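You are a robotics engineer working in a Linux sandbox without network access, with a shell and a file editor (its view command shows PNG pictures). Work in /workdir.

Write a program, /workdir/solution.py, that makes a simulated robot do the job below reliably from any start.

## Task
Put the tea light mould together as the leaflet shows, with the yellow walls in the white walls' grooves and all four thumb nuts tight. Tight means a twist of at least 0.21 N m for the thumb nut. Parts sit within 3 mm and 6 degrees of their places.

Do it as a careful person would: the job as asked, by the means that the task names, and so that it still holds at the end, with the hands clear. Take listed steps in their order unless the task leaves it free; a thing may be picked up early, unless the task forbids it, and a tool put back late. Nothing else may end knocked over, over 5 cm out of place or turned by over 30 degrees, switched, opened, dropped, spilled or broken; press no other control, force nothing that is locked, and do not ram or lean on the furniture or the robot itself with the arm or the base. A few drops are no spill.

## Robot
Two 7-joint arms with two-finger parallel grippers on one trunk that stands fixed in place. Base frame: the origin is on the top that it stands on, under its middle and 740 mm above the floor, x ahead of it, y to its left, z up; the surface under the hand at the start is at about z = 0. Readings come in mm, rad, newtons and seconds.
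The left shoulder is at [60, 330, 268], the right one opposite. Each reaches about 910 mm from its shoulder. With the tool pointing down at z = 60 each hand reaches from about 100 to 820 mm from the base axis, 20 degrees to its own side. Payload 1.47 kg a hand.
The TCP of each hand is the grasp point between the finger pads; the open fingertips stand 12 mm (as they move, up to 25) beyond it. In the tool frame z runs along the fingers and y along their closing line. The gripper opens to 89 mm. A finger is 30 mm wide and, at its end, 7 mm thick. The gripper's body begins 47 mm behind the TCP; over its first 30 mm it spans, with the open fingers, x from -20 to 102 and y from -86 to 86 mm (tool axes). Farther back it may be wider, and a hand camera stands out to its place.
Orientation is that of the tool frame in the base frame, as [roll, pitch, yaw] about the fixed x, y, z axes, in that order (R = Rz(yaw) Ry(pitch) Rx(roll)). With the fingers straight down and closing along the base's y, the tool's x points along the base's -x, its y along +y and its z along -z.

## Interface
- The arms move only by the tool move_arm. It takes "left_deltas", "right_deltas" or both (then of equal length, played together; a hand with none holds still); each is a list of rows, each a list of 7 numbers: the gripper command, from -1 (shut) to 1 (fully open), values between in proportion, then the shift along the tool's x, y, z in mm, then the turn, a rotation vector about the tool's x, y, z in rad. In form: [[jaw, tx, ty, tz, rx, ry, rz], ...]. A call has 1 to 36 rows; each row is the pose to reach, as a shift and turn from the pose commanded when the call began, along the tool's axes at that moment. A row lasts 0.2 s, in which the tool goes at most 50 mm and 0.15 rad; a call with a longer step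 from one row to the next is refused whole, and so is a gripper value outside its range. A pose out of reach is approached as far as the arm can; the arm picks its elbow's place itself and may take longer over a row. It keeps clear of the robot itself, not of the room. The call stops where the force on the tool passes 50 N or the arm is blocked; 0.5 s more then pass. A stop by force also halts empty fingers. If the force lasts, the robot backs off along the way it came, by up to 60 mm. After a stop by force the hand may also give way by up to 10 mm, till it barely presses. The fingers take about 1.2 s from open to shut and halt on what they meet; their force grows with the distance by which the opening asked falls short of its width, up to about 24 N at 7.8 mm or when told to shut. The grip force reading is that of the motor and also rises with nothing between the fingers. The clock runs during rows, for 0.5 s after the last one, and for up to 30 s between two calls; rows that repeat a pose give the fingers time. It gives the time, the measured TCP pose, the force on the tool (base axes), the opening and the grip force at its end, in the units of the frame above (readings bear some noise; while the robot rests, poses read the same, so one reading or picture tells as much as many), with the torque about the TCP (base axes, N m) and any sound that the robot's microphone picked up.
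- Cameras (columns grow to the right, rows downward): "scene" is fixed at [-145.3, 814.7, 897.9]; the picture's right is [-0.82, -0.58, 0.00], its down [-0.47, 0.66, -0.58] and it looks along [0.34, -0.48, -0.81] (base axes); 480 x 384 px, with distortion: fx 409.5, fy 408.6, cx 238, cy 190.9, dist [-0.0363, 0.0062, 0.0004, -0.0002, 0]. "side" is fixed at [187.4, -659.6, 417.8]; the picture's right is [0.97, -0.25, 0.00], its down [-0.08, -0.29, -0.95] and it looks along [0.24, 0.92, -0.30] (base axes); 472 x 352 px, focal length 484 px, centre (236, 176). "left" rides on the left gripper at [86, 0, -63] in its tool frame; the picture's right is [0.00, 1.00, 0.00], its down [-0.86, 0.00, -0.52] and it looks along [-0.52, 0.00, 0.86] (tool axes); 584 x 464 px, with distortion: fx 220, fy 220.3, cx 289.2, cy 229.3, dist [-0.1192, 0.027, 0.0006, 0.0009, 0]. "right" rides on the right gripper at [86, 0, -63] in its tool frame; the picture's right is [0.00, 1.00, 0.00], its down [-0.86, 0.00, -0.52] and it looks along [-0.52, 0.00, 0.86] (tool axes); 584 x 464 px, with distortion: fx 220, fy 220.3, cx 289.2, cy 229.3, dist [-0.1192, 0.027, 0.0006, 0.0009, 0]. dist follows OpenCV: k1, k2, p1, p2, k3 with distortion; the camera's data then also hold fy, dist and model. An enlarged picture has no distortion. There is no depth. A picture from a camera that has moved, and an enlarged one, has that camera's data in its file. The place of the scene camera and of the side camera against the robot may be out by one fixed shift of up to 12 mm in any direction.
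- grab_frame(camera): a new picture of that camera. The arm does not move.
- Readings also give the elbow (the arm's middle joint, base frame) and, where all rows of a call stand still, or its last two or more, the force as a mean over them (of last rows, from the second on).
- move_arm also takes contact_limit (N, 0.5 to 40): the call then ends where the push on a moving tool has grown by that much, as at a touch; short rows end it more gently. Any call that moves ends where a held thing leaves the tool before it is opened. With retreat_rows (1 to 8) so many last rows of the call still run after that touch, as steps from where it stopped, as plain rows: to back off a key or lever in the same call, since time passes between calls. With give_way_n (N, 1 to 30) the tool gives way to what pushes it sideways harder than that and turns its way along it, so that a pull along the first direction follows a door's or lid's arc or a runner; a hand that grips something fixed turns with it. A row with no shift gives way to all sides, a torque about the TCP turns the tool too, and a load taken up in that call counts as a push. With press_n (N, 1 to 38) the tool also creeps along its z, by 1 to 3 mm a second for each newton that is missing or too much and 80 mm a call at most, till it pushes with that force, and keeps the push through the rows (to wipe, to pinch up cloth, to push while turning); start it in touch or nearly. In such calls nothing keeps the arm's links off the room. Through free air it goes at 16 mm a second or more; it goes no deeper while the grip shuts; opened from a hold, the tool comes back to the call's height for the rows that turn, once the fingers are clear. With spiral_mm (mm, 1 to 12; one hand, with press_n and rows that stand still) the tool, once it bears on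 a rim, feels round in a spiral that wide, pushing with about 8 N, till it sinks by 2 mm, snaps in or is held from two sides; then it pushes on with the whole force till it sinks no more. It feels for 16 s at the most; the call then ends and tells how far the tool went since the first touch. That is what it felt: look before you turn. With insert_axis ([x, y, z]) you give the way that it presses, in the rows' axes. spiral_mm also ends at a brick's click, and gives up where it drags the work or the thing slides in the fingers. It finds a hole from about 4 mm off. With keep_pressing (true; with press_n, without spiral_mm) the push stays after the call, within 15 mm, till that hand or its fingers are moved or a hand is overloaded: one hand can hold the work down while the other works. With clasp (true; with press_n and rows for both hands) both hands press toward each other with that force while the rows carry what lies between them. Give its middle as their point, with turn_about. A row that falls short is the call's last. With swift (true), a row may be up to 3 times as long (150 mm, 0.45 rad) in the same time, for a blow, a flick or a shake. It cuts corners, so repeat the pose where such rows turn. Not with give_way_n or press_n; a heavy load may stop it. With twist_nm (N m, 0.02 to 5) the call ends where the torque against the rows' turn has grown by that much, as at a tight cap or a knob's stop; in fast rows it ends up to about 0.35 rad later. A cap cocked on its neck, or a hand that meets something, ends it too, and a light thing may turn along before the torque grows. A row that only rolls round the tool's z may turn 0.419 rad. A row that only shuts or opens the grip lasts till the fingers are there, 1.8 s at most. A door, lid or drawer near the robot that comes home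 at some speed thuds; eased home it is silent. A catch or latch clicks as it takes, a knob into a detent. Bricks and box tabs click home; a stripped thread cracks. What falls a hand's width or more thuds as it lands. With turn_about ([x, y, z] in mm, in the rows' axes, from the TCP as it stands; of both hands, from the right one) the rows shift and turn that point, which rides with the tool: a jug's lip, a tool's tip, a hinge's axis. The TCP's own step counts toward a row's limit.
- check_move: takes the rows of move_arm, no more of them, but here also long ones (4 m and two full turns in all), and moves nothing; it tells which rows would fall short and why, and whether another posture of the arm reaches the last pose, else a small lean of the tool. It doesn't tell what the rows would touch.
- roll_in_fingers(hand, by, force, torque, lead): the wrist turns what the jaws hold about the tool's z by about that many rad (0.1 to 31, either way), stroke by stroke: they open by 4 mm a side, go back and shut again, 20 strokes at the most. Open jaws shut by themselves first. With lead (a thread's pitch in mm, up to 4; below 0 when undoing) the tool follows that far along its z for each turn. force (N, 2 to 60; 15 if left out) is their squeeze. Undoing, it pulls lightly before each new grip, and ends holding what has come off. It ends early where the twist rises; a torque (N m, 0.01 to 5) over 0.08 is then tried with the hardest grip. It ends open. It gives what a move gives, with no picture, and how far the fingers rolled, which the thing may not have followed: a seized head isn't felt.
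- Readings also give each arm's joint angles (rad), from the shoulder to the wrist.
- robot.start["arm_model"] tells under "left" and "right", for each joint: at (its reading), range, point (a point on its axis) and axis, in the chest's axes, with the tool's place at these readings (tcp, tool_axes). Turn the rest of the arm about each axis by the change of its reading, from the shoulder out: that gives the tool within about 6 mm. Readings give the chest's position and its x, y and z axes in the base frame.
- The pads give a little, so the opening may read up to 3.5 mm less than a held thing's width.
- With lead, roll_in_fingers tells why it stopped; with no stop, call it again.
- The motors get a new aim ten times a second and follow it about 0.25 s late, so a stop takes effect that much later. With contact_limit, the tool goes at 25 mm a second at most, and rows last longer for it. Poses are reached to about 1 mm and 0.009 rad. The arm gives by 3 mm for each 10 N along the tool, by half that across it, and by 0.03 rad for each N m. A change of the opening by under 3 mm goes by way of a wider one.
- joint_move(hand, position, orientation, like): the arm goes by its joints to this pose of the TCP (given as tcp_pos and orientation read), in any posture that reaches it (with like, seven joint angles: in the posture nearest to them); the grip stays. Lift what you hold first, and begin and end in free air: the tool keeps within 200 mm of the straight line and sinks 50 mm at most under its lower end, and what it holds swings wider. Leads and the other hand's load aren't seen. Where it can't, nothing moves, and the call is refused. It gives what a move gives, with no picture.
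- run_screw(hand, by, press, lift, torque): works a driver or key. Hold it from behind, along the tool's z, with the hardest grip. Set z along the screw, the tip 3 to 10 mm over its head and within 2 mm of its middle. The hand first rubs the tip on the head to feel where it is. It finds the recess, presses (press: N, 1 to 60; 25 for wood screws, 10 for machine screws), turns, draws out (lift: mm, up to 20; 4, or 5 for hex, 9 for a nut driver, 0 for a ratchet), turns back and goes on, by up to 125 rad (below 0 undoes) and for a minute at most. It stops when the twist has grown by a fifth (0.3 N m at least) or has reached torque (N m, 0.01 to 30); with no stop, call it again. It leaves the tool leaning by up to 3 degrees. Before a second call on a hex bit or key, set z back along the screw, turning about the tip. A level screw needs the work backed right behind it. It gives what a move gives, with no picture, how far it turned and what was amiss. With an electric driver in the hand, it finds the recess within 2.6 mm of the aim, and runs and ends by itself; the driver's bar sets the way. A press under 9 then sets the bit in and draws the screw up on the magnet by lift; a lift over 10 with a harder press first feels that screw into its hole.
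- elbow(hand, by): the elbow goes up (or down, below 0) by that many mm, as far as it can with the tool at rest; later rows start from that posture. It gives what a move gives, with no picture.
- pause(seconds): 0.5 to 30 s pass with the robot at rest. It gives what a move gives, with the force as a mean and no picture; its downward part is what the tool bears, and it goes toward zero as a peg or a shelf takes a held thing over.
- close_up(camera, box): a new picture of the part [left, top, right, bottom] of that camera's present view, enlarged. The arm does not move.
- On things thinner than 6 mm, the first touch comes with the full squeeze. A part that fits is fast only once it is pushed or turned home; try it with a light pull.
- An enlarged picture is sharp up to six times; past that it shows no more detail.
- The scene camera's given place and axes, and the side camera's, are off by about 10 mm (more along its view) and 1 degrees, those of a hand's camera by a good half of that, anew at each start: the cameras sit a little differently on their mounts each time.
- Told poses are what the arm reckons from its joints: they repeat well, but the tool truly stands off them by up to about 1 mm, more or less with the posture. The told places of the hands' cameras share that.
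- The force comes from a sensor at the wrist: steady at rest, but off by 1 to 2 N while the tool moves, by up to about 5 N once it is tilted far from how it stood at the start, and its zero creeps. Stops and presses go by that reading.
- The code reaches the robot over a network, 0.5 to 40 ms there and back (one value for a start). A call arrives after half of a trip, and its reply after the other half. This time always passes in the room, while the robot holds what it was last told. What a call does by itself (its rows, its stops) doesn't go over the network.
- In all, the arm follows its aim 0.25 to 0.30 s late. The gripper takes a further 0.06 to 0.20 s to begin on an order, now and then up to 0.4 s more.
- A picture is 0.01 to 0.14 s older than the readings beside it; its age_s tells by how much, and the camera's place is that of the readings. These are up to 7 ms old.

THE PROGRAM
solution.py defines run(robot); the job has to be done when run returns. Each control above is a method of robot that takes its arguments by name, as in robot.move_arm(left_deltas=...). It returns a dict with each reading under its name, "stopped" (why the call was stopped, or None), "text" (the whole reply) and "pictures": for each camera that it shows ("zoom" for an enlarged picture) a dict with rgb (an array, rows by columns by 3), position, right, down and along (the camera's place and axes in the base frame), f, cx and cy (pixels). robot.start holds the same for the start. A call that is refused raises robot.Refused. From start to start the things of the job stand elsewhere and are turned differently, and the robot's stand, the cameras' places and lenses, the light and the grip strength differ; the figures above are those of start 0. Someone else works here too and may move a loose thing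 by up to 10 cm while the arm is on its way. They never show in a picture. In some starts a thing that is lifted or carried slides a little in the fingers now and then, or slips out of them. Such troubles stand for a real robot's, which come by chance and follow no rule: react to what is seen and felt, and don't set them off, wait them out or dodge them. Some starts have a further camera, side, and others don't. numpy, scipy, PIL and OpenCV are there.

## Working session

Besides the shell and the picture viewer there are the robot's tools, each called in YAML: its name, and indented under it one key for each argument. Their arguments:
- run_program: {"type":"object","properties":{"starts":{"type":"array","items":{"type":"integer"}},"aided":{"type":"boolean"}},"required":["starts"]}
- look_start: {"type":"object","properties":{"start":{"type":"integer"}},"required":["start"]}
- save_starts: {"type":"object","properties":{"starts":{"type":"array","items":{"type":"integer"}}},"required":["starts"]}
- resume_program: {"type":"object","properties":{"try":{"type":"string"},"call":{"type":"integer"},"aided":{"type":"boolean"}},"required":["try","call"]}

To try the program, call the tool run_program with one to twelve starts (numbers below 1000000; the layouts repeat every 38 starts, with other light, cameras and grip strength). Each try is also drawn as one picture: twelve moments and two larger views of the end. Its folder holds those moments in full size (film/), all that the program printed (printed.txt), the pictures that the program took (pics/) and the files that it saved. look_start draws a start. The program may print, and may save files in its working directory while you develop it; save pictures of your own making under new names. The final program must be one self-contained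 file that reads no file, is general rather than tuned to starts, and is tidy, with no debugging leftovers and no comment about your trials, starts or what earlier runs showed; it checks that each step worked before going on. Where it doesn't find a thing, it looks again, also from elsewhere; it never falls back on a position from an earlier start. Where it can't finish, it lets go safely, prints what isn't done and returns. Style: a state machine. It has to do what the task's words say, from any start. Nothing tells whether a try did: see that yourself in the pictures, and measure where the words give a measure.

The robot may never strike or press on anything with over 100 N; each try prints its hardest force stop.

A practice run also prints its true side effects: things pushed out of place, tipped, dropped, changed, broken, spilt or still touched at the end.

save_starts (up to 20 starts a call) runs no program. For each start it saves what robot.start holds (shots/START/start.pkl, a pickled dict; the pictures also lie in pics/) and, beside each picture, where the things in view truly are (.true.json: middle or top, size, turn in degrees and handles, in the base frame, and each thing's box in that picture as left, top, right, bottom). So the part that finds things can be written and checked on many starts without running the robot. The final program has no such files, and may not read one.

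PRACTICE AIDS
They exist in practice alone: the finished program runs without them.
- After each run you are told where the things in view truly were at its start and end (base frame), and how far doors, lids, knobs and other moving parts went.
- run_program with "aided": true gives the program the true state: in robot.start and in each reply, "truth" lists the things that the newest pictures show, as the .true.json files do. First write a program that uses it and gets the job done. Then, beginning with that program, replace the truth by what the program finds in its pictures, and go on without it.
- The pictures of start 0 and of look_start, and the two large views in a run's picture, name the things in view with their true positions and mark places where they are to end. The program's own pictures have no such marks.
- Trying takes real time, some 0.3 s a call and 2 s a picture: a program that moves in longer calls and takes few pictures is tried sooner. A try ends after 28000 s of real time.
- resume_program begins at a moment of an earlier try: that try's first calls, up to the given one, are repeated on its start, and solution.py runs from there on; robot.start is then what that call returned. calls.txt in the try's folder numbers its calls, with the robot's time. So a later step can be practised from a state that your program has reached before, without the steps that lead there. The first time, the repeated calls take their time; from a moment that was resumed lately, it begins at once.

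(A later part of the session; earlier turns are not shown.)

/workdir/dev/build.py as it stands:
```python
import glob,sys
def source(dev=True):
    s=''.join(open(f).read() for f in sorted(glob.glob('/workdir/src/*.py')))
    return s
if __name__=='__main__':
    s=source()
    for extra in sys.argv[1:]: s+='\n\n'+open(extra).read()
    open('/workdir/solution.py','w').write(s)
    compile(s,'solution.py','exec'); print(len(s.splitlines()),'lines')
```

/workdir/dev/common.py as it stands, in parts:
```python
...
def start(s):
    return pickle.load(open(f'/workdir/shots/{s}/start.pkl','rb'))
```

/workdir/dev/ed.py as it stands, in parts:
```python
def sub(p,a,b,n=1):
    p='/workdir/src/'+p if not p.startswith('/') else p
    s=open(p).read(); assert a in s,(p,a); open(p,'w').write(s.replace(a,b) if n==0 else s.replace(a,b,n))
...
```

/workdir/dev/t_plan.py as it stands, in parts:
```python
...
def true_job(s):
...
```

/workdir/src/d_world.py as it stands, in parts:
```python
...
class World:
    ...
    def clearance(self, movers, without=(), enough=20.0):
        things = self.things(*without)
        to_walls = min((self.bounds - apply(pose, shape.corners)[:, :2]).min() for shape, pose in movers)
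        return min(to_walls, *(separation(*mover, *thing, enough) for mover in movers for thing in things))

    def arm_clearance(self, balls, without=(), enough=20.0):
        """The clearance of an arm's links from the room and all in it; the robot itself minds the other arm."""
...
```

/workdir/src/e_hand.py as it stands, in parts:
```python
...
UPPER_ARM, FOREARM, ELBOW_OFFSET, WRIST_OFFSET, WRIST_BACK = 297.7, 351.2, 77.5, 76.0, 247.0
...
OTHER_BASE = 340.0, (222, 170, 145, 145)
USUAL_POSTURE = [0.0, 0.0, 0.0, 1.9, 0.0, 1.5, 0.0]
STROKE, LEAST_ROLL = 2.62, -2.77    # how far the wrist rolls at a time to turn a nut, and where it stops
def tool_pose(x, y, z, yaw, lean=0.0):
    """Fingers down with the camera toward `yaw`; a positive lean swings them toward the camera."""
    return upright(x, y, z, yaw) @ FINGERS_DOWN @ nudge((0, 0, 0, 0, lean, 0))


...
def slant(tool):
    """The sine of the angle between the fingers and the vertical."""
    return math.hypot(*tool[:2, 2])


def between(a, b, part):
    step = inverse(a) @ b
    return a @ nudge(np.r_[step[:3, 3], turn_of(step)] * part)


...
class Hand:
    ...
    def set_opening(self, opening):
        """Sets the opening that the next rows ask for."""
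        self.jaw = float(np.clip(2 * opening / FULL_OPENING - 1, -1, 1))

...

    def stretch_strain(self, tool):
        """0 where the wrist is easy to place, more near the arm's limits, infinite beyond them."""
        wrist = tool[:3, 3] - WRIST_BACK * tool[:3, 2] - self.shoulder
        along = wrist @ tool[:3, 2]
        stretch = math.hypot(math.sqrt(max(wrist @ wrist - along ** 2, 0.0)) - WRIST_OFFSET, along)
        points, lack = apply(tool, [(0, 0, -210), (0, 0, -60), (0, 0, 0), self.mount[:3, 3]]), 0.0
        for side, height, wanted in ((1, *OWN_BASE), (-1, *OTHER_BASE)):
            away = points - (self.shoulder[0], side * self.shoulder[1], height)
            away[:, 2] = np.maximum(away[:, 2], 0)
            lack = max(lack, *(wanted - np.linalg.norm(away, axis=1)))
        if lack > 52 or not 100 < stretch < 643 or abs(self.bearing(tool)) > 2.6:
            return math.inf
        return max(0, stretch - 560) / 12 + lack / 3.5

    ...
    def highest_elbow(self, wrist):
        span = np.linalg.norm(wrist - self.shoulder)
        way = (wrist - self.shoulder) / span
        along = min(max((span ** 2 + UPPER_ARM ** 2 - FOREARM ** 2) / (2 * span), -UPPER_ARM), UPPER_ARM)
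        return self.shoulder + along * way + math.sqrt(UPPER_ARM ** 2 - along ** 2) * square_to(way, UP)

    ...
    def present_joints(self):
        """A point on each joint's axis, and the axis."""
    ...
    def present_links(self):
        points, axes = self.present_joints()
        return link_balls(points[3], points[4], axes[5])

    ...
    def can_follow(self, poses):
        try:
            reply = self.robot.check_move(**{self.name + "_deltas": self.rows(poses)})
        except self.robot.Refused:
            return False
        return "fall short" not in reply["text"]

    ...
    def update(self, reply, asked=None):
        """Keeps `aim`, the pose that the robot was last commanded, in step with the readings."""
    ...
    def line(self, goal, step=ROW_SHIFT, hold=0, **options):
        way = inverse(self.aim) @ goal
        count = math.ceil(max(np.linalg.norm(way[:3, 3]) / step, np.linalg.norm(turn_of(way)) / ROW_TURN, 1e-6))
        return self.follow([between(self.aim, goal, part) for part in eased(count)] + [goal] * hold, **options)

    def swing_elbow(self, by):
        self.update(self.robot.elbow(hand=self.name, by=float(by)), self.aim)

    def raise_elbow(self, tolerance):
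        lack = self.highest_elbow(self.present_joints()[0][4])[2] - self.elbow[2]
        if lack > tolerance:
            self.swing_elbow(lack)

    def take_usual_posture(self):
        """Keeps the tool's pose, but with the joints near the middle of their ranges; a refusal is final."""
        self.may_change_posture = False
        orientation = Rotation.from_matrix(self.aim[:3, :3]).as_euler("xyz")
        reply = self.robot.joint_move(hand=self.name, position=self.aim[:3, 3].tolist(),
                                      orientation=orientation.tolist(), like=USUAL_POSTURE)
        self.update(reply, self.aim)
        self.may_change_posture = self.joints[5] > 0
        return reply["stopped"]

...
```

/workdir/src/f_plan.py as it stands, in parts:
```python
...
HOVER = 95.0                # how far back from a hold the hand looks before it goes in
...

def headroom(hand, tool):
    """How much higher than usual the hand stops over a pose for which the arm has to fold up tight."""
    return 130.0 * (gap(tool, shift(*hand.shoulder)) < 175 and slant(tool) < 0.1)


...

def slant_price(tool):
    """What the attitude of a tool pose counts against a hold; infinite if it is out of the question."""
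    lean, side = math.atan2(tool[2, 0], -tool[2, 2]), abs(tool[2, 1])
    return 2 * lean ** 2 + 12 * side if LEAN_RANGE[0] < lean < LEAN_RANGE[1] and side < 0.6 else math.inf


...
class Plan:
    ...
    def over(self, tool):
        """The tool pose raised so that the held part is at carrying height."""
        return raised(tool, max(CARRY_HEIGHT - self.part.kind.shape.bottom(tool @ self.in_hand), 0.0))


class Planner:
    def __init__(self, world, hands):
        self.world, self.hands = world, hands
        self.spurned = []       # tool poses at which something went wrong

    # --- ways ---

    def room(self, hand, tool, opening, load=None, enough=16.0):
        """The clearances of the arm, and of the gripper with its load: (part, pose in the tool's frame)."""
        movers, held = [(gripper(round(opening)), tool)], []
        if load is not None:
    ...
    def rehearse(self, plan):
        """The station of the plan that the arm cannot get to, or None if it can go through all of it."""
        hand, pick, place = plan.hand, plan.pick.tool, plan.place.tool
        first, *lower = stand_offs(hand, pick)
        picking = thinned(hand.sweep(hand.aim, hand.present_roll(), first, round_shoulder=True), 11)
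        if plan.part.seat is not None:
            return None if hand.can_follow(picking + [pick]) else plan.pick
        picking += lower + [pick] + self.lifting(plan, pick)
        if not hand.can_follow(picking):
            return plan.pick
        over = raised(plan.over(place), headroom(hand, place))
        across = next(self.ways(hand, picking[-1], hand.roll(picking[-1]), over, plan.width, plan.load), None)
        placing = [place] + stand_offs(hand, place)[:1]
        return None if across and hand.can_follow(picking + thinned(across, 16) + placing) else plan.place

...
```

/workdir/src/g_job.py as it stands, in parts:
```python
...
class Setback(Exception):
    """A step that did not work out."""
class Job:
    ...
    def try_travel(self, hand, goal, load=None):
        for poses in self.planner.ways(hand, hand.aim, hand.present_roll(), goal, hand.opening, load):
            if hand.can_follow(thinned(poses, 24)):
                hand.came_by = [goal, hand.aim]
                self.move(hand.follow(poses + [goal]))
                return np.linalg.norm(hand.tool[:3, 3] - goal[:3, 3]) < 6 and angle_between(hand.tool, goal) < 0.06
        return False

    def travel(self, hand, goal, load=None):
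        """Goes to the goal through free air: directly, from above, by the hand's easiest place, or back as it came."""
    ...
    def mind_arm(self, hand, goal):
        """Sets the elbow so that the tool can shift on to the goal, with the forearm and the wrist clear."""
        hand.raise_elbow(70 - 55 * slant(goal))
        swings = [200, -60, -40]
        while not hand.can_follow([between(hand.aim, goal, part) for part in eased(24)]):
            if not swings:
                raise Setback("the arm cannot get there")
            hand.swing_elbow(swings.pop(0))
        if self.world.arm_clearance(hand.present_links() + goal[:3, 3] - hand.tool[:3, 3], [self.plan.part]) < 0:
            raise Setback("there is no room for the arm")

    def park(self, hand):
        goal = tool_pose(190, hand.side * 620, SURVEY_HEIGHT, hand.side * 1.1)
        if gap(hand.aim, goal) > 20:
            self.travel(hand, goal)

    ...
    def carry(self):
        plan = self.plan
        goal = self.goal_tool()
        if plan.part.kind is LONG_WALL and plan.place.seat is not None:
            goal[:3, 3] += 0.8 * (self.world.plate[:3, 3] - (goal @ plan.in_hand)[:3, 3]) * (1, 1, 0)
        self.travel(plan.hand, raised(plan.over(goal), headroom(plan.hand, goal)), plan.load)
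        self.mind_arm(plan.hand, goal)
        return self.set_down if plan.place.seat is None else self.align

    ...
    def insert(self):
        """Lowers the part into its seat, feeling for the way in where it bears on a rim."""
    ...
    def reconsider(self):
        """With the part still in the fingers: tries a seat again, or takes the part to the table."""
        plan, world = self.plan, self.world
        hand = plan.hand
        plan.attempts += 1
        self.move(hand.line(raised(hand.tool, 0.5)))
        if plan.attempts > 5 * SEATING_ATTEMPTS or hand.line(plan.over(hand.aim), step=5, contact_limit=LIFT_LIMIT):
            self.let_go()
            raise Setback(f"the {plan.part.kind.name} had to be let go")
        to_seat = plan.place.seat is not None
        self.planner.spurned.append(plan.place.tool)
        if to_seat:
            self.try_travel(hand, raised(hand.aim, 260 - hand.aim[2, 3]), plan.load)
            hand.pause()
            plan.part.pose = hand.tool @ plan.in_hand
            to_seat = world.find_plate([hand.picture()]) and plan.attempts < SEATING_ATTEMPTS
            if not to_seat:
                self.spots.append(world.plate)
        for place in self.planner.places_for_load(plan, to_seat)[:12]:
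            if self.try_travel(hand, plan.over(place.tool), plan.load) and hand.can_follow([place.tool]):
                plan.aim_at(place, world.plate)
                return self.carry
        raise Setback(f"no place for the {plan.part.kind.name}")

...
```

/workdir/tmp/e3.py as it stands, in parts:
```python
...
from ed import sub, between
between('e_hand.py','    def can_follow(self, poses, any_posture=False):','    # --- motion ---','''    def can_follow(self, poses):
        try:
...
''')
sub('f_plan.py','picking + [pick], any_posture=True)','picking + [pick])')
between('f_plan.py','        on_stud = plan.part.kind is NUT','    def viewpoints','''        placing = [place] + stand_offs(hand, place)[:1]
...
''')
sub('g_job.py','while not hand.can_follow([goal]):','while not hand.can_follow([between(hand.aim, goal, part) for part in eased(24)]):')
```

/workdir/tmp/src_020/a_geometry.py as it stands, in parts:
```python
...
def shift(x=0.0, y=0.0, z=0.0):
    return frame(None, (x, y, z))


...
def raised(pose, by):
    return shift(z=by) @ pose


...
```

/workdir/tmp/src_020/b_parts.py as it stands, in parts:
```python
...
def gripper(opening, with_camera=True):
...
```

```bash
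cd /workdir && cat > tmp/e4.py <<'E'
import sys; sys.path.insert(0,'dev')
from ed import sub, between
between('e_hand.py','    def stretch_strain(self, tool):','        points, lack =','''    def stretch(self, tool):
        """How far the wrist is from the shoulder at a tool pose."""
        wrist = tool[:3, 3] - WRIST_BACK * tool[:3, 2] - self.shoulder
        along = wrist @ tool[:3, 2]
        return math.hypot(math.sqrt(max(wrist @ wrist - along ** 2, 0.0)) - WRIST_OFFSET, along)

    def stretch_strain(self, tool):
        """0 where the wrist is easy to place, more near the arm's limits, infinite beyond them."""
        stretch = self.stretch(tool)
''')
sub('e_hand.py','return max(0, stretch - 560) / 12 + lack / 3.5','return max(0, stretch - 560) / 12 + max(lack / 3.5, (160 - stretch) / 8)')
sub('e_hand.py','USUAL_POSTURE =','''FOLDED = 135.0              # a stretch below which the elbow has to be swung aside
USUAL_POSTURE =''')
between('e_hand.py','    def swing_elbow(self, by):','    def take_usual_posture','''    def raise_elbow(self, tolerance):
        lack = self.highest_elbow(self.present_joints()[0][4])[2] - self.elbow[2]
        if lack > tolerance:
            self.update(self.robot.elbow(hand=self.name, by=float(lack)), self.aim)

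    def swing_elbow_aside(self):
        """Lowers the elbow from its highest place, which it can only do on the side where the arm folds tightest."""
        if self.joints[2] > -0.25:
            self.raise_elbow(0)
            self.update(self.robot.elbow(hand=self.name, by=-75.0), self.aim)

''')
between('g_job.py','        hand.raise_elbow(70 - 55','        if self.world.arm_clearance(hand.present_links()','''        if hand.stretch(goal) < FOLDED:
            hand.swing_elbow_aside()
        else:
            hand.raise_elbow(70 - 55 * slant(goal))
        if not hand.can_follow([goal]):
            raise Setback("the arm cannot get there")
''')
between('f_plan.py','def headroom(hand, tool):','def slant_price','''def headroom(hand, hover):
    """How much higher the hand has to stop at first, so that its elbow is free to swing."""
    return 120.0 * (hand.stretch(hover) < FOLDED + 15)


def stand_offs(hand, tool):
    """The poses from which a tool pose is approached: a slanting hand or a folded arm first stops higher up."""
    hover = tool @ shift(z=-HOVER)
    rise = 80 * slant(tool) if slant(tool) > 0.55 else headroom(hand, hover)
    return [raised(hover, rise), hover] if rise else [hover]


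''')
sub('f_plan.py','''        over = raised(plan.over(place), headroom(hand, place))
''','''        over = plan.arrival(place)
''')
sub('f_plan.py','''

class Planner:''','''
    def arrival(self, tool):
        """Where the hand comes to when it brings the part to a tool pose."""
        return raised(self.over(tool), headroom(self.hand, self.over(tool)))


class Planner:''')
sub('g_job.py','raised(plan.over(goal), headroom(plan.hand, goal))','plan.arrival(goal)')
sub('g_job.py','self.try_travel(hand, plan.over(place.tool), plan.load)','self.try_travel(hand, plan.arrival(place.tool), plan.load)')
E
python3 tmp/e4.py && python3 - <<'E'
import sys; sys.path.insert(0,'/workdir/dev')
from common import *; from S import *
from t_plan import true_job
pts=[(60+r*math.cos(b),y+r*math.sin(b)) for y in (330,-330) for r,b in ((178,0),(190,-.6),(190,.7),(205,0))]
for s in range(38):
    w=true_job(s).world
    c=[w.clearance([(gripper(40),tool_pose(x,y,27,0))],enough=30) for x,y in pts]
    print(s,np.round(c).astype(int),end=' | ')
E
```

```text
0 [-4 -4 30 -5 -9 30  6 -6] | 1 [  6  -9  30   8  -6 -17  -4  -6] | 2 [30 11 30 30 -4 30 11 -4] | 3 [ 4 -2  0  4 30 30 30 30] | 4 [ 8  4  4 -4 -9 30  6 -6] | 5 [-4 21 20 -6 -9 30  6 -6] | 6 [ 5 -5 -9  6  5 30 -6 13] | 7 [-1  5 20 -1 -4 -4 10 -8] | 8 [  4   7 -10   3  30  30  30  30] | 9 [  4 -10  30   7  30  30  -4  24] | 10 [ 16  -1 -10  21  -6  30  -3  -4] | 11 [ 5  6 30  6 -4 30 -4 -6] | 12 [-4  9 -4 -6 30 30 -8 30] | 13 [-6  3  7 -6 30 30 30 24] | 14 [-8 -8 18 -8 -4 30  6 -4] | 15 [18  9 30  6  2 -4 -4 -8] | 16 [-8 -9 18 -9 -3 30 -3 -3] | 17 [ 0 -7  6 -6 30 30 21 30] | 18 [-6  7 26  0 -5 30 -4 12] | 19 [ 12 -10   9   9   2  -4  23  -8] | 20 [18 -6 30 18 -3 -8 -5 -3] | 21 [-9  6 15 -8 25 30  5 20] | 22 [ 15 -10  30  15   5  -8  21  -3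] | 23 [18 -1 30  2  1 -4 24 -8] | 24 [  4  -4 -10  -2  30  30  -4  30] | 25 [-1 10 21 -5 20 30  3 -1] | 26 [11 -6 30  3 -3 -4 30 -8] | 27 [-6 -8 -3 -4 30 30 -5 30] | 28 [-10  12  -1 -10  -4  30  -3  -4] | 29 [14  3 -5 -4 24 30  8 15] | 30 [ 5 17  9  2 30 30  3 30] | 31 [30 -4 30 30 12 30 30 -7] | 32 [ 1 -9 22 -1 -8 -4 -4 -8] | 33 [25 -1 30 30 29 30 -3 20] | 34 [ 5  1 10  6 30 30  1 30] | 35 [21 -1 30 21 -3 30 -6 -5] | 36 [17  1 30 -1 19 30 16 -3] | 37 [14 15 30 -5  2 -4 24 -8] | 
```

```bash
cd /workdir && cat > dev/probe.py <<'E'
def run(robot):
    job=Job(robot); L,R=job.hands; v=robot.start['left_tcp_pos'][0]+robot.start['right_tcp_pos'][1]
    H,O=(L,R) if abs(v-369)<3 else (R,L)
    for h in job.hands: h.line(raised(h.aim,380-h.aim[2,3]))
    def st(h,l,*a): print(l,h.tool[:3,3].round(),h.joints[:4],h.elbow.round(),*a)
    job.park(O); H.set_opening(40); y=H.shoulder[1]
    for r,b,z in ((178,0,27),(190,.7,27),(205,0,27),(144,0,94)):
      for swing in (0,1):
        g=tool_pose(60+r*math.cos(b),y+r*math.sin(b),z,b)
        job.travel(H,tool_pose(400,y*.3,250,0)); H.raise_elbow(0); first,*lower=stand_offs(H,g if z<50 else g); job.travel(H,first if z<50 else raised(g,160))
        if swing: H.swing_elbow_aside()
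        st(H,f'{r} {H.stretch(g):.0f} swing {swing}',H.can_follow([g]))
        for p in lower: H.line(p,step=20)
        H.line(g@shift(z=-45),step=25); H.line(g,step=5,hold=1,contact_limit=6); st(H,'    down'); H.line(raised(g,105),step=20)
E
python3 dev/build.py dev/probe.py
```

```text
2453 lines
```

run_program:
  starts: [2,3]

```text
start 2: the program ran to its end; ended at 118 s after 78 calls; force stops 0; side effects: none; picture: runs/026_start2/film.png
truly, at the start (base frame, mm): mould plate middle [236.0, 29.0, 39.0], turned 179.0 degrees; mould core middle [387.0, -283.0, 10.0], turned 38.0 degrees; long mould wall middle [252.0, 150.0, 20.0], turned 176.0 degrees; short mould wall middle [65.0, 169.0, 20.0], turned 58.0 degrees; clamp bar middle [288.0, -247.0, 16.0], turned -123.0 degrees; mould core middle [113.0, -108.0, 10.0], turned 154.0 degrees; long mould wall middle [434.0, 358.0, 20.0], turned -176.0 degrees; short mould wall middle [332.0, 237.0, 20.0], turned -156.0 degrees; clamp bar middle [248.0, -309.0, 16.0], turned -123.0 degrees; thumb nut middle [408.0, 118.0, 8.0], turned -140.0 degrees; thumb nut middle [414.0, 37.0, 8.0], turned 50.0 degrees; thumb nut middle [221.0, -90.0, 8.0], turned -143.0 degrees; thumb nut middle [342.0, -142.0, 8.0], turned -97.0 degrees; mould leaflet middle [567.0, 112.0, 133.0], turned -91.0 degrees; clamp bar rest middle [268.0, -278.0, 6.0], turned -123.0 degrees
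truly, at the end (base frame, mm): mould plate middle [236.0, 29.0, 39.0], turned 179.0 degrees; mould core middle [387.0, -283.0, 10.0], turned 38.0 degrees; long mould wall middle [252.0, 150.0, 20.0], turned 176.0 degrees; short mould wall middle [65.0, 169.0, 20.0], turned 58.0 degrees; clamp bar middle [288.0, -247.0, 16.0], turned -123.0 degrees; mould core middle [113.0, -108.0, 10.0], turned 154.0 degrees; long mould wall middle [434.0, 358.0, 20.0], turned -176.0 degrees; short mould wall middle [332.0, 237.0, 20.0], turned -156.0 degrees; clamp bar middle [248.0, -309.0, 16.0], turned -123.0 degrees; thumb nut middle [408.0, 118.0, 8.0], turned -140.0 degrees; thumb nut middle [414.0, 37.0, 8.0], turned 50.0 degrees; thumb nut middle [221.0, -90.0, 8.0], turned -143.0 degrees; thumb nut middle [342.0, -142.0, 8.0], turned -97.0 degrees; resin clock face middle [286.0, -500.0, 46.0], turned -65.0 degrees; mould leaflet middle [567.0, 112.0, 133.0], turned -91.0 degrees
178 102 swing 0 [238. 330. 241.] [-0.188, -1.159, 0.124, 2.793] [-182.  277.  433.] True
    down [238. 330.  27.] [0.763, -1.361, -1.436, 3.156] [-110.  565.  336.]
178 102 swing 1 [238. 330. 241.] [0.862, -1.36, -0.497, 2.751] [-101.  556.  375.] True
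    down [238. 330.  28.] [0.766, -1.367, -1.436, 3.154] [-110.  565.  335.]
190 114 swing 0 [204. 452. 122.] [0.12, -1.419, -0.888, 3.021] [-218.  404.  345.] True
    down [204. 452.  26.] [0.113, -1.171, -1.382, 3.119] [-199.  411.  391.]
190 114 swing 1 [204. 453. 123.] [0.091, -1.395, -0.867, 3.025] [-218.  395.  353.] True
    down [205. 453.  28.] [0.096, -1.108, -1.34, 3.121] [-191.  405.  410.]
205 129 swing 0 [264. 330. 122.] [0.634, -1.121, -0.719, 3.014] [-118.  504.  431.] True
    down [265. 330.  27.] [0.67, -0.648, -1.042, 3.103] [-34. 462. 518.]
205 129 swing 1 [265. 330. 122.] [0.625, -1.124, -0.716, 3.018] [-121.  502.  430.] True
    down [265. 330.  27.] [0.679, -0.648, -1.054, 3.103] [-33. 464. 517.]
144 100 swing 0 [204. 330. 254.] [0.808, -1.449, -0.38, 2.759] [-123.  549.  352.] True
    down [205. 330.  94.] [0.829, -2.021, -1.089, 3.164] [-91. 564. 162.]
144 100 swing 1 [203. 330. 254.] [0.864, -1.468, -0.394, 2.758] [-111.  561.  346.] True
    down [204. 330.  95.] [0.834, -2.023, -1.089, 3.163] [-90. 564. 162.]

start 3: the program ran to its end; ended at 104 s after 78 calls; force stops 0; side effects: none; picture: runs/026_start3/film.png
truly, at the start (base frame, mm): mould plate middle [358.0, 232.0, 39.0], turned 31.0 degrees; mould core middle [311.0, -163.0, 10.0], turned 166.0 degrees; long mould wall middle [263.0, 477.0, 20.0], turned 20.0 degrees; short mould wall middle [139.0, 198.0, 20.0], turned 90.0 degrees; clamp bar middle [280.0, -20.0, 16.0], turned -89.0 degrees; mould core middle [47.0, 99.0, 10.0], turned -25.0 degrees; long mould wall middle [358.0, 388.0, 20.0], turned 3.0 degrees; short mould wall middle [545.0, 461.0, 20.0], turned -105.0 degrees; clamp bar middle [282.0, -94.0, 16.0], turned -89.0 degrees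; thumb nut middle [465.0, -109.0, 8.0], turned -97.0 degrees; thumb nut middle [433.0, 33.0, 8.0], turned 158.0 degrees; thumb nut middle [445.0, -40.0, 8.0], turned 167.0 degrees; thumb nut middle [390.0, -110.0, 8.0], turned -158.0 degrees; clamp bar rest middle [281.0, -57.0, 6.0], turned -89.0 degrees; mould leaflet middle [622.0, 158.0, 133.0], turned -87.0 degrees
truly, at the end (base frame, mm): mould plate middle [358.0, 232.0, 39.0], turned 31.0 degrees; mould core middle [311.0, -163.0, 10.0], turned 166.0 degrees; long mould wall middle [263.0, 477.0, 20.0], turned 20.0 degrees; short mould wall middle [139.0, 198.0, 20.0], turned 90.0 degrees; clamp bar middle [280.0, -20.0, 16.0], turned -89.0 degrees; mould core middle [47.0, 99.0, 10.0], turned -25.0 degrees; long mould wall middle [358.0, 388.0, 20.0], turned 3.0 degrees; short mould wall middle [545.0, 461.0, 20.0], turned -105.0 degrees; clamp bar middle [282.0, -94.0, 16.0], turned -89.0 degrees; thumb nut middle [465.0, -109.0, 8.0], turned -97.0 degrees; thumb nut middle [433.0, 33.0, 8.0], turned 158.0 degrees; thumb nut middle [445.0, -40.0, 8.0], turned 167.0 degrees; thumb nut middle [390.0, -110.0, 8.0], turned -158.0 degrees; resin clock face middle [336.0, -351.0, 46.0], turned -66.0 degrees; clock face block middle [340.0, -350.0, 20.0], turned -90.0 degrees; clamp bar rest middle [281.0, -57.0, 6.0], turned -89.0 degrees
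178 102 swing 0 [ 237. -330.  242.] [0.281, -1.171, -0.185, 2.787] [-177. -409.  430.] True
    down [ 237. -330.   51.] [0.717, -1.381, -1.239, 3.159] [-122. -554.  340.]
178 102 swing 1 [ 239. -331.  241.] [0.873, -1.363, -0.506, 2.747] [ -99. -559.  373.] True
    down [ 237. -330.   52.] [0.705, -1.342, -1.211, 3.161] [-122. -550.  352.]
190 114 swing 0 [ 205. -208.  122.] [1.131, -1.126, -0.527, 3.074] [ -21. -563.  435.] True
    down [ 206. -208.   27.] [1.45, -0.969, -1.272, 3.128] [  82. -567.  447.]
190 114 swing 1 [ 205. -207.  122.] [1.147, -1.124, -0.532, 3.074] [ -16. -564.  435.] True
    down [ 205. -207.   27.] [1.461, -0.986, -1.281, 3.126] [  84. -570.  442.]
205 129 swing 0 [ 265. -329.  122.] [0.684, -1.155, -0.763, 3.007] [-113. -518.  421.] True
    down [ 265. -330.   76.] [0.665, -1.014, -0.923, 3.077] [ -97. -506.  450.]
205 129 swing 1 [ 264. -329.  122.] [0.675, -1.164, -0.764, 3.012] [-116. -517.  419.] True
    down [ 265. -330.   76.] [0.658, -1.012, -0.92, 3.077] [ -98. -505.  450.]
144 100 swing 0 [ 204. -330.  253.] [0.859, -1.478, -0.398, 2.761] [-112. -561.  343.] True
    down [ 204. -330.   94.] [0.843, -2.019, -1.093, 3.163] [ -88. -566.  163.]
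144 100 swing 1 [ 204. -330.  254.] [0.834, -1.459, -0.389, 2.759] [-117. -555.  349.] True
    down [ 205. -330.   95.] [0.84, -2.019, -1.086, 3.163] [ -89. -565.  163.]
```

```bash
cd /workdir && for s in 96 91 98 60 82 65; do echo == $s; grep -n -B3 -A3 "EXC" runs/020_start$s/trace.txt | cut -c1-170 | grep -v "^--" | grep "EXC\|choose ->\|reconsider" | head -24; done; cat dev/tr.py
```

```text
== 96
44:n180 t260 cpu0.0 insert -> EXC Setback('the short wall stopped 15.4 mm over its seat') h 15.4
45-n182 t264 cpu0.0 recover -> reconsider 
46-n183 t265 cpu0.4 reconsider -> carry right short wall(264,72,234) -> 1 [264. -81.  65.] cost 3.2 lean 0.00 open 28
== 91
53:n177 t227 cpu0.0 insert -> EXC Setback('the short wall stopped 15.6 mm over its seat') h 15.6
54-n179 t231 cpu0.0 recover -> reconsider 
55-n180 t232 cpu0.4 reconsider -> carry left short wall(318,-36,235) -> 1 [319. -37.  65.] cost 3.4 lean 0.00 open 28
== 98
35:n156 t224 cpu0.0 insert -> EXC Setback('the long wall stopped 8.1 mm over its seat') h 8.1
36-n158 t230 cpu0.0 recover -> reconsider 
37-n159 t231 cpu0.3 reconsider -> carry left long wall(209,4,237) -> 1 [209.   3.  63.] cost 3.4 lean 0.00 open 36
58:n226 t303 cpu0.0 insert -> EXC Setback('the short wall stopped 24.6 mm over its seat') h 24.6
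59-n228 t307 cpu0.0 recover -> reconsider 
60-n229 t308 cpu0.4 reconsider -> carry left short wall(252,-69,235) -> 1 [252. -70.  65.] cost 3.4 lean 0.00 open 28
== 60
11-n60 t93 cpu3.3 choose -> approach right mould core(64,-117,10) -> 1 [250. -28.  48.] cost 6.8 lean 0.00 open 56
14:n91 t138 cpu0.0 grasp -> EXC Setback('the mould core is no longer between the fingers') 
16-n95 t143 cpu0.0 choose -> search 
58:n222 t316 cpu0.1 carry -> EXC Setback('the arm was stopped in row 11 (left hand): the held thing left the tool; the commanded pose is now the measured one') 
60-n226 t321 cpu0.0 choose -> search 
85:n310 t433 cpu0.0 insert -> EXC Setback('the clamp bar stopped 17.2 mm over its seat') h 17.2
86-n311 t434 cpu0.0 recover -> reconsider 
87-n312 t435 cpu0.4 reconsider -> carry right clamp bar(252,-86,240) -> 0 [236.  97.  84.] cost 3.3 lean 0.00 open 52
129-n510 t709 cpu16.0 choose -> approach right thumb nut(146,-380,8) -> None [306. 254.  30.] cost 32.8 lean -0.39 open 43
131:n566 t739 cpu0.0 reach -> EXC Setback('the hand did not get to the thumb nut') 
133-n571 t747 cpu0.0 choose -> search 
== 82
65-n204 t253 cpu0.2 choose -> approach left clamp bar(197,-252,16) -> 0 [132. 145.  89.] cost 14.6 lean -0.25 open 52
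68:n212 t262 cpu0.1 grasp -> EXC Setback('the arm was stopped in row 6 (left hand): the held thing left the tool; the commanded pose is now the measured one') 
70-n217 t268 cpu0.0 choose -> search 
76:n294 t332 cpu0.1 carry -> EXC Setback('there is no room for the arm') 
77-n296 t335 cpu0.0 recover -> reconsider 
78-n297 t336 cpu0.2 reconsider -> carry right clamp bar(132,145,234) -> 0 [132. 138.  90.] cost 15.4 lean 0.50 open 52
79:n306 t342 cpu0.0 carry -> EXC Setback('there is no room for the arm') 
80-n308 t342 cpu0.0 recover -> reconsider 
81-n309 t344 cpu0.2 reconsider -> carry right clamp bar(133,144,234) -> 0 [132. 138.  90.] cost 15.4 lean 0.50 open 52
82:n318 t349 cpu0.0 carry -> EXC Setback('there is no room for the arm') 
83-n320 t350 cpu0.0 recover -> reconsider 
84-n321 t351 cpu0.5 reconsider -> carry right clamp bar(133,144,234) -> None [315. -43.  30.] cost 15.4 lean 0.50 open 52
110-n415 t507 cpu6.8 choose -> approach left thumb nut(190,-6,8) -> 0 [129. 106.  96.] cost 1.2 lean 0.00 open 43
113:n423 t520 cpu0.1 grasp -> EXC Setback('the thumb nut is no longer between the fingers') 
115-n427 t524 cpu0.0 choose -> search 
== 65
89:n271 t384 cpu0.2 align -> EXC Setback('the plate is not where it was') 
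90-n277 t388 cpu0.0 recover -> reconsider 
91-n278 t390 cpu1.9 reconsider -> carry left thumb nut(403,314,240) -> 1 [403. 314.  95.] cost 1.5 lean 0.00 open 43
import sys,glob,re
r,st=sys.argv[1].split(':'); a=int(sys.argv[2]) if len(sys.argv)>2 else 0; b=int(sys.argv[3]) if len(sys.argv)>3 else 99999
plain=re.compile(r'(approach -> reach|reach -> grasp|grasp -> carry|carry -> align|align -> insert|release -> verify|verify -> choose|choose -> search|carry -> set_down|set_down -> release|tighten -> release|recover -> \w+) *$')
last=set()
for l in open(f'/workdir/runs/{int(r):03d}_start{st}/trace.txt'):
    l=l.rstrip(); m=re.match(r'n(\d+) ',l)
    if m and not a<=int(m.group(1))<=b: continue
    if plain.search(l): continue
    for x,y in (('mould core','C'),('long wall','L'),('short wall','S'),('clamp bar','B'),('thumb nut','N'),(' -> approach','')): l=l.replace(x,y)
    if ' missing [' in l:
        items=re.findall(r'[CLSBN](?:#\d)?T?\([^)]*\)',l)
        def key(i):
            v=[int(x) for x in re.match(r'[^(]*\((-?\d+),(-?\d+),(-?\d+)',i).groups()]; return i.split('(')[0],v
        new=[i for i in items if not any(key(i)[0]==key(j)[0] and max(abs(p-q) for p,q in zip(key(i)[1],key(j)[1]))<4 for j in last)]
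        head=l[:l.index(items[0])] if items else l[:l.index(' missing')]
        last=items; l=head+' '.join(new)+l[l.index(' missing'):]
    print(l[:300])
```

```bash
cd /workdir && cat dev/replay.py | sed -n 1,60p; python3 dev/replay.py 20:96 176 195 | cut -c1-260; python3 dev/replay.py 20:91 173 180 | cut -c1-260;  python3 dev/replay.py 20:98 224 230 | cut -c1-260; grep "short wall\|insert" runs/020_start96/trace.txt | cut -c1-150 | grep -v "survey\|search" | head -20
```

```text
"""Replays a recorded run offline: python3 dev/replay.py RUN ; or import and use play()."""
import sys,pickle,glob; sys.path.insert(0,'/workdir/dev')
import numpy as np, cv2
def folder(r): return glob.glob(f'/workdir/runs/{int(r):03d}_*')[0]
def load(r):
    out=[]; f=open(folder(r.split(':')[0])+'/rec.pkl' if ':' not in r else glob.glob(f"/workdir/runs/{int(r.split(':')[0]):03d}_start{r.split(':')[1]}")[0]+'/rec.pkl','rb')
    while True:
        try: out.append(pickle.load(f))
        except EOFError: return out
def decode(rep):
    if isinstance(rep,dict) and rep.get('pictures'):
        rep=dict(rep,pictures={k:dict(p,rgb=cv2.imdecode(p['rgb'],1)) for k,p in rep['pictures'].items()})
    return rep
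class End(BaseException): pass
class Player:
    class Refused(Exception): pass
    def __init__(s,calls): s.calls=calls; s.start=decode(calls[0][2]); s.n=0; s.truth=s.start.get('truth')
    def __getattr__(s,name):
        def call(**kw):
            if name=='check_move' and (s.n+1>=len(s.calls) or s.calls[s.n+1][0]!=name): return {'text':'ok'}
            s.n+=1
            while s.n<len(s.calls) and s.calls[s.n][0]=='check_move'!=name: s.n+=1
            if s.n>=len(s.calls) or s.calls[s.n][0]!=name: raise End(f'call {s.n}: {name}')
            rep=s.calls[s.n][2]
            if isinstance(rep,str): raise s.Refused(rep)
            if rep.get('truth'): s.truth=rep['truth']
            return decode(rep)
        return call
def listing(calls,a=0,b=9999):
    last="left"
    for i,(n,kw,rep) in enumerate(calls):
        if not a<=i<=b or n=='start': continue
        h=kw.get('hand') or kw.get('camera') or ('left' if 'left_deltas' in kw else 'right' if 'right_deltas' in kw else last); last=h
        rows=kw.get(h+'_deltas'); o={k:v for k,v in kw.items() if 'deltas' not in k and k not in('box','hand','camera')}
        if isinstance(rep,str): print(i,n,'REFUSED',rep); continue
        if n=='check_move':
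            if 'fall short' in rep['text']: print(i,n,rep['text'][:200])
            continue
        if 't' not in rep or h+'_tcp_pos' not in rep: print(i,n); continue
        print(i,n[:5],h[0],len(rows) if rows else '',o or '',f"t{rep['t']:.0f}",rep[h+'_tcp_pos'],'w',rep[h+'_width'],'F',rep[h+'_force'],'T',rep[h+'_torque'],rep['stopped'] or '')
if __name__=='__main__':
    last='left'
    listing(load(sys.argv[1]),*map(int,sys.argv[2:]))
176 move_ r 1  t257 [263.2, 73.4, 149.3] w 12.0 F [-0.2, -0.8, -0.3] T [0.12, -0.04, 0.0] 
177 move_ r 4  t258 [263.0, 72.9, 111.2] w 12.0 F [-0.3, -0.7, 0.0] T [0.11, -0.06, 0.01] 
178 pause r  {'seconds': 0.5} t259 [263.0, 73.0, 111.5] w 12.0 F [-0.6, -0.7, 0.1] T [0.11, -0.11, 0.0] 
179 close_up
180 move_ r 1  t260 [263.8, 72.2, 109.2] w 12.0 F [0.0, -0.9, -0.2] T [0.13, -0.01, 0.01] 
181 move_ r 18 {'contact_limit': 6} t262 [264.5, 72.5, 103.6] w 12.0 F [-0.1, -0.7, -0.5] T [0.1, -0.01, 0.0] stopped in row 7 (right hand): the force on the tool changed by as much as was asked; the commanded pose now lies on the row's line, as far along as t
182 move_ r 4 {'press_n': 14, 'insert_axis': [-0.0029999955000020247, -0.0015926457495540793, 0.9999942317366217]} t264 [264.0, 73.0, 80.2] w 12.0 F [-0.3, -0.7, -0.3] T [0.1, -0.06, 0.01] 
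183 pause r  {'seconds': 0.5} t265 [263.9, 72.9, 80.1] w 12.0 F [-0.4, -0.6, -0.2] T [0.1, -0.07, 0.01] 
184 move_ r 1  t265 [264.0, 72.9, 80.2] w 12.0 F [-0.4, -0.8, -0.4] T [0.12, -0.08, 0.01] 
185 move_ r 15 {'contact_limit': 7.0} t269 [263.9, 72.9, 150.2] w 12.0 F [-0.3, -0.7, -0.7] T [0.1, -0.05, 0.0] 
187 move_ r 5  t271 [263.8, 71.6, 259.7] w 12.0 F [-0.1, -0.3, -0.3] T [0.05, -0.03, 0.0] 
188 pause r  {'seconds': 0.5} t272 [263.7, 71.6, 259.5] w 12.0 F [-0.2, -0.3, -0.3] T [0.06, -0.04, 0.01] 
189 grab_frame
191 move_ r 7  t274 [264.1, -81.2, 149.7] w 12.0 F [-0.6, -0.2, -0.4] T [0.04, -0.09, 0.01] 
194 move_ r 2  t275 [264.0, -80.9, 149.7] w 12.0 F [-0.6, -0.3, -0.3] T [0.04, -0.09, 0.01] 
195 pause r  {'seconds': 0.5} t276 [264.0, -80.9, 149.8] w 12.0 F [-0.6, -0.3, -0.3] T [0.04, -0.09, 0.0] 
173 move_ l 1  t224 [318.3, -36.1, 150.8] w 12.0 F [0.1, 0.0, -0.2] T [-0.01, 0.0, 0.01] 
174 move_ l 4  t225 [317.8, -37.0, 113.5] w 12.0 F [-0.2, 0.0, -0.2] T [0.0, -0.04, 0.01] 
175 pause l  {'seconds': 0.5} t226 [317.9, -37.1, 113.9] w 12.0 F [0.2, 0.0, -0.2] T [0.0, 0.02, 0.01] 
176 close_up
177 move_ l 1  t227 [317.6, -36.7, 109.7] w 12.0 F [-0.1, 0.1, 0.0] T [-0.03, -0.03, 0.01] 
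178 move_ l 18 {'contact_limit': 6} t229 [317.9, -36.5, 103.5] w 12.0 F [-0.1, 0.2, -0.2] T [-0.04, -0.03, 0.01] stopped in row 8 (left hand): the force on the tool changed by as much as was asked; the commanded pose now lies on the row's line, as far along as
179 move_ l 4 {'press_n': 14, 'insert_axis': [0.0029999955000020256, -0.0035926296944117334, 0.9999890464594494]} t231 [317.1, -37.6, 81.1] w 12.0 F [0.1, 0.1, -0.2] T [-0.03, 0.0, 0.01] 
180 pause l  {'seconds': 0.5} t232 [317.1, -37.5, 81.2] w 12.0 F [0.2, 0.2, 0.0] T [-0.04, 0.02, 0.0] 
224 pause l  {'seconds': 0.5} t303 [251.8, -69.0, 113.3] w 12.0 F [0.1, -0.2, 0.2] T [0.03, 0.03, 0.0] 
225 close_up
226 move_ l 1  t303 [251.9, -69.2, 109.5] w 12.0 F [0.3, -0.4, 0.1] T [0.04, 0.06, 0.0] 
227 move_ l 19 {'contact_limit': 6} t305 [252.5, -69.1, 104.3] w 12.0 F [0.6, 0.5, 0.7] T [0.02, 0.06, -0.01] stopped in row 6 (left hand): the force on the tool changed by as much as was asked; the commanded pose now lies on the row's line, as far along as th
228 move_ l 4 {'press_n': 14, 'insert_axis': [0.0019999986666669337, -0.0055926132503008995, 0.9999823611856191]} t307 [252.4, -69.6, 90.5] w 12.0 F [0.2, -0.2, 0.4] T [0.02, 0.04, 0.0] 
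229 pause l  {'seconds': 0.5} t308 [252.3, -69.5, 90.4] w 12.0 F [0.4, 0.0, 0.3] T [-0.01, 0.07, 0.0] 
230 move_ l 1  t308 [252.4, -69.5, 90.4] w 12.0 F [0.1, -0.2, 0.1] T [0.02, 0.03, 0.0] 
n49 t83 cpu0.3 align -> insert 
n56 t89 cpu0.0 insert -> release h 0.4
n95 t143 cpu0.3 align -> insert 
n102 t149 cpu0.0 insert -> release h -0.4
n123 t186 cpu0.3 align -> insert 
n130 t191 cpu0.0 insert -> release h -0.4
n147 t216 cpu0.3 align -> insert 
n154 t222 cpu0.0 insert -> release h 0.2
n158 t230 cpu1.2 choose -> approach right short wall(414,88,20) -> 0 [265.  73.  66.] cost 3.2 lean 0.00 open 28
n173 t255 cpu0.3 align -> insert 
n180 t260 cpu0.0 insert -> EXC Setback('the short wall stopped 15.4 mm over its seat') h 15.4
n183 t265 cpu0.4 reconsider -> carry right short wall(264,72,234) -> 1 [264. -81.  65.] cost 3.2 lean 0.00 open 28
n194 t275 cpu0.3 align -> insert 
n201 t280 cpu0.0 insert -> release h 0.3
n205 t288 cpu0.4 choose -> approach left short wall(144,209,20) -> 0 [270.  74.  70.] cost 8.0 lean -0.50 open 28
n221 t311 cpu0.3 align -> insert 
n228 t316 cpu0.0 insert -> release h -1.5
n245 t338 cpu0.3 align -> insert 
n252 t344 cpu0.0 insert -> release h -0.4
n271 t373 cpu0.3 align -> insert 
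```

```bash
cd /workdir && python3 dev/replay.py 20:98 152 160 | cut -c1-200; echo; python3 dev/replay.py 20:60 303 313 | cut -c1-200; echo; python3 dev/replay.py 20:82 290 310 | cut -c1-200; python3 dev/tr.py 20:82 200 440;  python3 dev/tr.py 20:60 50 120
```

```text
152 move_ l 1  t221 [209.3, 3.6, 151.0] w 20.0 F [0.1, -0.2, -1.4] T [0.04, 0.03, 0.0] 
153 move_ l 3  t222 [209.4, 3.5, 131.1] w 20.0 F [0.2, -0.2, -1.4] T [0.03, 0.04, 0.0] 
154 pause l  {'seconds': 0.5} t223 [209.3, 3.5, 130.7] w 20.0 F [0.2, -0.3, -1.1] T [0.04, 0.03, 0.0] 
155 close_up
156 move_ l 1  t224 [209.5, 4.2, 123.3] w 20.0 F [0.0, -0.4, -0.9] T [0.06, 0.0, 0.0] 
157 move_ l 23 {'contact_limit': 6} t228 [209.2, 3.0, 70.3] w 20.0 F [-0.5, 0.5, 0.0] T [-0.12, -0.01, 0.06] stopped in row 19 (left hand): the force on the tool changed by as much as was asked; the c
158 move_ l 4 {'press_n': 14, 'insert_axis': [-0.0029999955000020256, -0.0015926457495540796, 0.9999942317366217]} t230 [209.2, 3.0, 70.3] w 20.0 F [-3.0, 6.5, 13.7] T [0.04, 0.02, 0.05] 
159 pause l  {'seconds': 0.5} t231 [209.3, 3.0, 70.3] w 20.0 F [-2.9, 6.4, 13.5] T [0.06, 0.03, 0.04] 
160 move_ l 1  t231 [209.5, 3.5, 70.4] w 20.0 F [-0.3, -0.6, 0.6] T [-0.18, -0.01, -0.04] 

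303 move_ r 6  t427 [252.0, -85.4, 130.1] w 36.0 F [-0.3, 0.2, -0.2] T [-0.02, -0.04, 0.0] 
304 pause r  {'seconds': 0.5} t428 [252.2, -85.7, 130.2] w 36.0 F [-0.4, 0.3, 0.0] T [-0.04, -0.06, 0.0] 
305 close_up
306 move_ r 1  t430 [251.3, -85.8, 129.8] w 36.0 F [-0.1, 0.3, -0.3] T [-0.04, -0.01, 0.01] 
307 move_ r 3  t431 [251.2, -86.5, 109.4] w 36.0 F [-0.2, 0.0, -0.2] T [0.01, -0.02, 0.01] 
308 pause r  {'seconds': 0.5} t432 [251.1, -86.7, 109.0] w 36.0 F [-0.4, 0.1, -0.1] T [0.0, -0.06, 0.01] 
309 close_up
310 move_ r 1  t433 [251.0, -85.3, 105.9] w 36.0 F [-0.4, 0.1, 0.0] T [0.01, -0.05, 0.01] 
311 move_ r 13 {'contact_limit': 6} t434 [250.8, -85.4, 101.8] w 36.0 F [0.3, 0.1, 0.3] T [-0.01, -0.06, 0.01] stopped in row 5 (right hand): the force on the tool changed by as much as was asked; the
312 pause r  {'seconds': 0.5} t435 [250.8, -85.4, 101.8] w 36.0 F [0.1, 0.0, 0.2] T [-0.01, -0.06, 0.01] 
313 move_ r 1  t436 [250.5, -86.6, 102.7] w 36.0 F [-0.3, 0.1, -0.1] T [-0.01, -0.05, 0.0] 

290 move_ r 3  t325 [222.8, -263.4, 81.6] w 52.0 F [0.6, 0.0, 0.2] T [0.0, 0.05, 0.0] 
291 move_ r 12 {'contact_limit': 6} t328 [204.3, -254.3, 41.7] w 52.0 F [1.0, -0.2, 0.6] T [0.01, 0.08, -0.01] 
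292 grab_frame
293 move_ r 1  t330 [204.4, -254.3, 41.7] w 36.0 F [0.7, 0.1, 0.6] T [-0.02, 0.07, 0.0] 
294 move_ r 6  t332 [204.1, -254.2, 134.8] w 36.0 F [0.6, -0.2, -0.8] T [0.02, 0.05, -0.02] 
296 move_ r 13  t335 [131.8, 138.4, 134.2] w 36.0 F [0.7, -0.1, -1.0] T [0.05, 0.07, 0.0] 
297 pause r  {'seconds': 0.5} t336 [131.9, 138.5, 134.2] w 36.0 F [0.6, -0.1, -1.1] T [0.07, 0.06, 0.0] 
298 move_ r 1  t336 [131.9, 138.5, 134.2] w 36.0 F [0.4, -0.2, -0.9] T [0.06, 0.03, -0.02] 
299 move_ r 1 {'contact_limit': 7.0} t337 [132.2, 138.2, 135.2] w 36.0 F [0.3, -0.2, -0.8] T [0.05, 0.03, -0.02] 
301 move_ r 5  t339 [131.2, 138.8, 259.9] w 36.0 F [0.5, 0.4, -0.6] T [-0.03, 0.05, -0.01] 
302 pause r  {'seconds': 0.5} t340 [131.5, 138.8, 259.8] w 36.0 F [0.2, 0.1, -0.4] T [-0.01, 0.01, -0.03] 
303 grab_frame
305 move_ r 5  t342 [131.8, 137.4, 134.8] w 36.0 F [0.0, 0.0, -0.6] T [0.02, -0.01, -0.04] 
308 move_ r 2  t342 [131.7, 137.7, 135.1] w 36.0 F [-0.2, -0.2, -0.6] T [0.04, -0.03, -0.05] 
309 pause r  {'seconds': 0.5} t344 [131.7, 137.7, 135.0] w 36.0 F [0.0, -0.3, -0.8] T [0.08, -0.01, -0.04] 
310 move_ r 1  t344 [131.8, 137.7, 135.0] w 36.0 F [0.2, -0.2, -0.7] T [0.04, 0.01, -0.03] 
n200 t247 cpu0.0 insert -> release h -0.6
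n204 t253 cpu0.2 choose left B(197,-252,16) -> 0 [132. 145.  89.] cost 14.6 lean -0.25 open 52
n212 t262 cpu0.1 grasp -> EXC Setback('the arm was stopped in row 6 (left hand): the held thing left the tool; the commanded pose is now the measured one')
n217 t268 cpu5.7 search -> choose C#0(190,143,30) C#1(258,141,30) L#1(223,104,40) L#0(225,180,41) S#1(301,140,40) S#0(147,144,40) B#1(316,139,64) N(336,-136,8) N(424,-3,8) N(248,35,8) N(191,-5,8) B(196,-253,16) missing [0, 0, 0, 0, 0] scenery 3 rest 1
n252 t281 cpu0.3 choose right B(196,-253,16) -> 0 [132. 139.  90.] cost 15.4 lean 0.50 open 52
n294 t332 cpu0.1 carry -> EXC Setback('there is no room for the arm')
n297 t336 cpu0.2 reconsider -> carry right B(132,145,234) -> 0 [132. 138.  90.] cost 15.4 lean 0.50 open 52
n306 t342 cpu0.0 carry -> EXC Setback('there is no room for the arm')
n309 t344 cpu0.2 reconsider -> carry right B(133,144,234) -> 0 [132. 138.  90.] cost 15.4 lean 0.50 open 52
n318 t349 cpu0.0 carry -> EXC Setback('there is no room for the arm')
n321 t351 cpu0.5 reconsider -> carry right B(133,144,234) -> None [315. -43.  30.] cost 15.4 lean 0.50 open 52
n340 t370 cpu1.5 search -> choose B(319,-39,4) missing [0, 0, 0, 0, 0] scenery 3 rest 1
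n359 t396 cpu0.3 choose left B(319,-39,4) -> 0 [132. 145.  86.] cost 4.2 lean -0.00 open 52
n383 t424 cpu0.0 insert -> release h -0.6
n387 t431 cpu16.2 choose left N(247,35,8) -> 3 [315. 101.  96.] cost 1.2 lean 0.00 open 43
n407 t464 cpu0.0 insert -> tighten h 6.5
n415 t507 cpu6.8 choose left N(190,-6,8) -> 0 [129. 106.  96.] cost 1.2 lean 0.00 open 43
n423 t520 cpu0.1 grasp -> EXC Setback('the N is no longer between the fingers')
n427 t524 cpu7.8 search -> choose N#3T(314,101,81) B#0(131,145,64) N(233,20,8) missing [0, 0, 0, 0, 0] scenery 3 rest 1
n56 t88 cpu0.0 insert -> release h -0.1
n60 t93 cpu3.3 choose right C(64,-117,10) -> 1 [250. -28.  48.] cost 6.8 lean 0.00 open 56
n91 t138 cpu0.0 grasp -> EXC Setback('the C is no longer between the fingers')
n95 t143 cpu4.3 search -> choose C#0(244,39,29) L(294,253,20) L(487,337,20) S(338,185,20) S(441,183,20) B(302,-248,16) B(314,-321,16) N(536,-275,8) N(328,-170,8) N(156,-214,8) N(147,-380,8) C(70,-66,10) missing [0, 0, 0, 0, 0] scenery 3 rest 1
n110 t165 cpu3.5 choose right C(70,-66,10) -> 1 [250. -34.  52.] cost 6.4 lean 0.50 open 56
```

```bash
cd /workdir && cat dev/snap.py | head -50
```

```text
"""Snapshots of a run, rebuilt with the present source.  snap.py RUN:START n1,n2,a-b [cols width] draws them."""
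import sys,pickle,types,functools; sys.path.insert(0,'/workdir/dev')
import replay,S; from S import *; from mont import mont
@functools.lru_cache(maxsize=2)
def data(RUN):
    num,st=RUN.split(':'); f=open(f'/workdir/runs/{int(num):03d}_start{st}/snap.pkl','rb'); out={}
    while True:
        try: d=pickle.load(f); out[d['n']]=d
        except (EOFError,pickle.UnpicklingError): break
    return replay.load(RUN),out
def job_at(RUN,n):
    calls,sn=data(RUN); d=sn[n]; job=Job(replay.Player(calls)); w=job.world; w.plate=d['plate']
    w.scenery=[(getattr(S,a),b) for a,b in d['scenery']]; w.rest=[(getattr(S,a),b) for a,b in d['rest']]
    for k,pose,seat,on in d['parts']:
        p=Part(getattr(S,k),pose); p.seat,p.on_plate=seat,on; w.parts.append(p)
    for m in sorted(sn):
        e=sn[m]; h=job.hands[e['hand']=='right']
        if m<=n: h.mount,h.calibrated=e['mount'],e['cal']
    job.part=None if d['part'] is None else w.parts[d['part']]; job.hand=job.hands[d['hand']=='right']; job.d=d
    return job
def view(RUN,n,job=None):
    calls,sn=data(RUN); d=sn[n]; job=job or job_at(RUN,n); h=job.hands[d['hand']=='right']
    for m in range(n,-1,-1):
        if isinstance(calls[m][2],dict) and h.name+'_tcp_pos' in calls[m][2] and calls[m][0] not in('grab_frame','close_up'): h.read(calls[m][2]); break
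    rep=replay.decode(calls[n][2]); pic=rep['pictures'].get('zoom') or rep['pictures'][h.name]
    v=View(pic,h); v.n=n; return v
def state(d): return [s for s in d['stack'] if s in 'survey search approach grasp set_down align verify reconsider calibrate'.split()][0]
def picture(v,things,label='',hide=True):
    im=draw(v,[(sh,p,(0,0,255)) for sh,p in things if len(sh._samples)],1.5)
    cv2.putText(im,f'{v.n} {label}',(5,25),0,.9,(255,255,0),2); return im
def crop(v,im,pose,mm=60,k=1.5):
    q=apply(inverse(v.camera),pose[None,:3,3]); u=(v.pixels(q)[0]+.5)*k; r=int(mm*v.focal[0]/q[0,2]*k)
    return cv2.resize(cv2.getRectSubPix(im,(2*r,2*r),tuple(map(float,u))),(400,400),interpolation=cv2.INTER_CUBIC)
def numbers(txt,sn):
    out=[]
    for t in txt.split(','):
        a,_,b=t.partition('-'); out+=[n for n in sorted(sn) if int(a)<=n<=int(b or a)]
    return out
if __name__=='__main__':
    RUN=sys.argv[1]; ims=[]
    for n in numbers(sys.argv[2],data(RUN)[1]):
        j=job_at(RUN,n); ims.append(picture(view(RUN,n,j),j.world.things(),state(j.d)))
    mont(ims,'/workdir/tmp/a.png',int(sys.argv[3]) if len(sys.argv)>3 else 2,int(sys.argv[4]) if len(sys.argv)>4 else 700)
```

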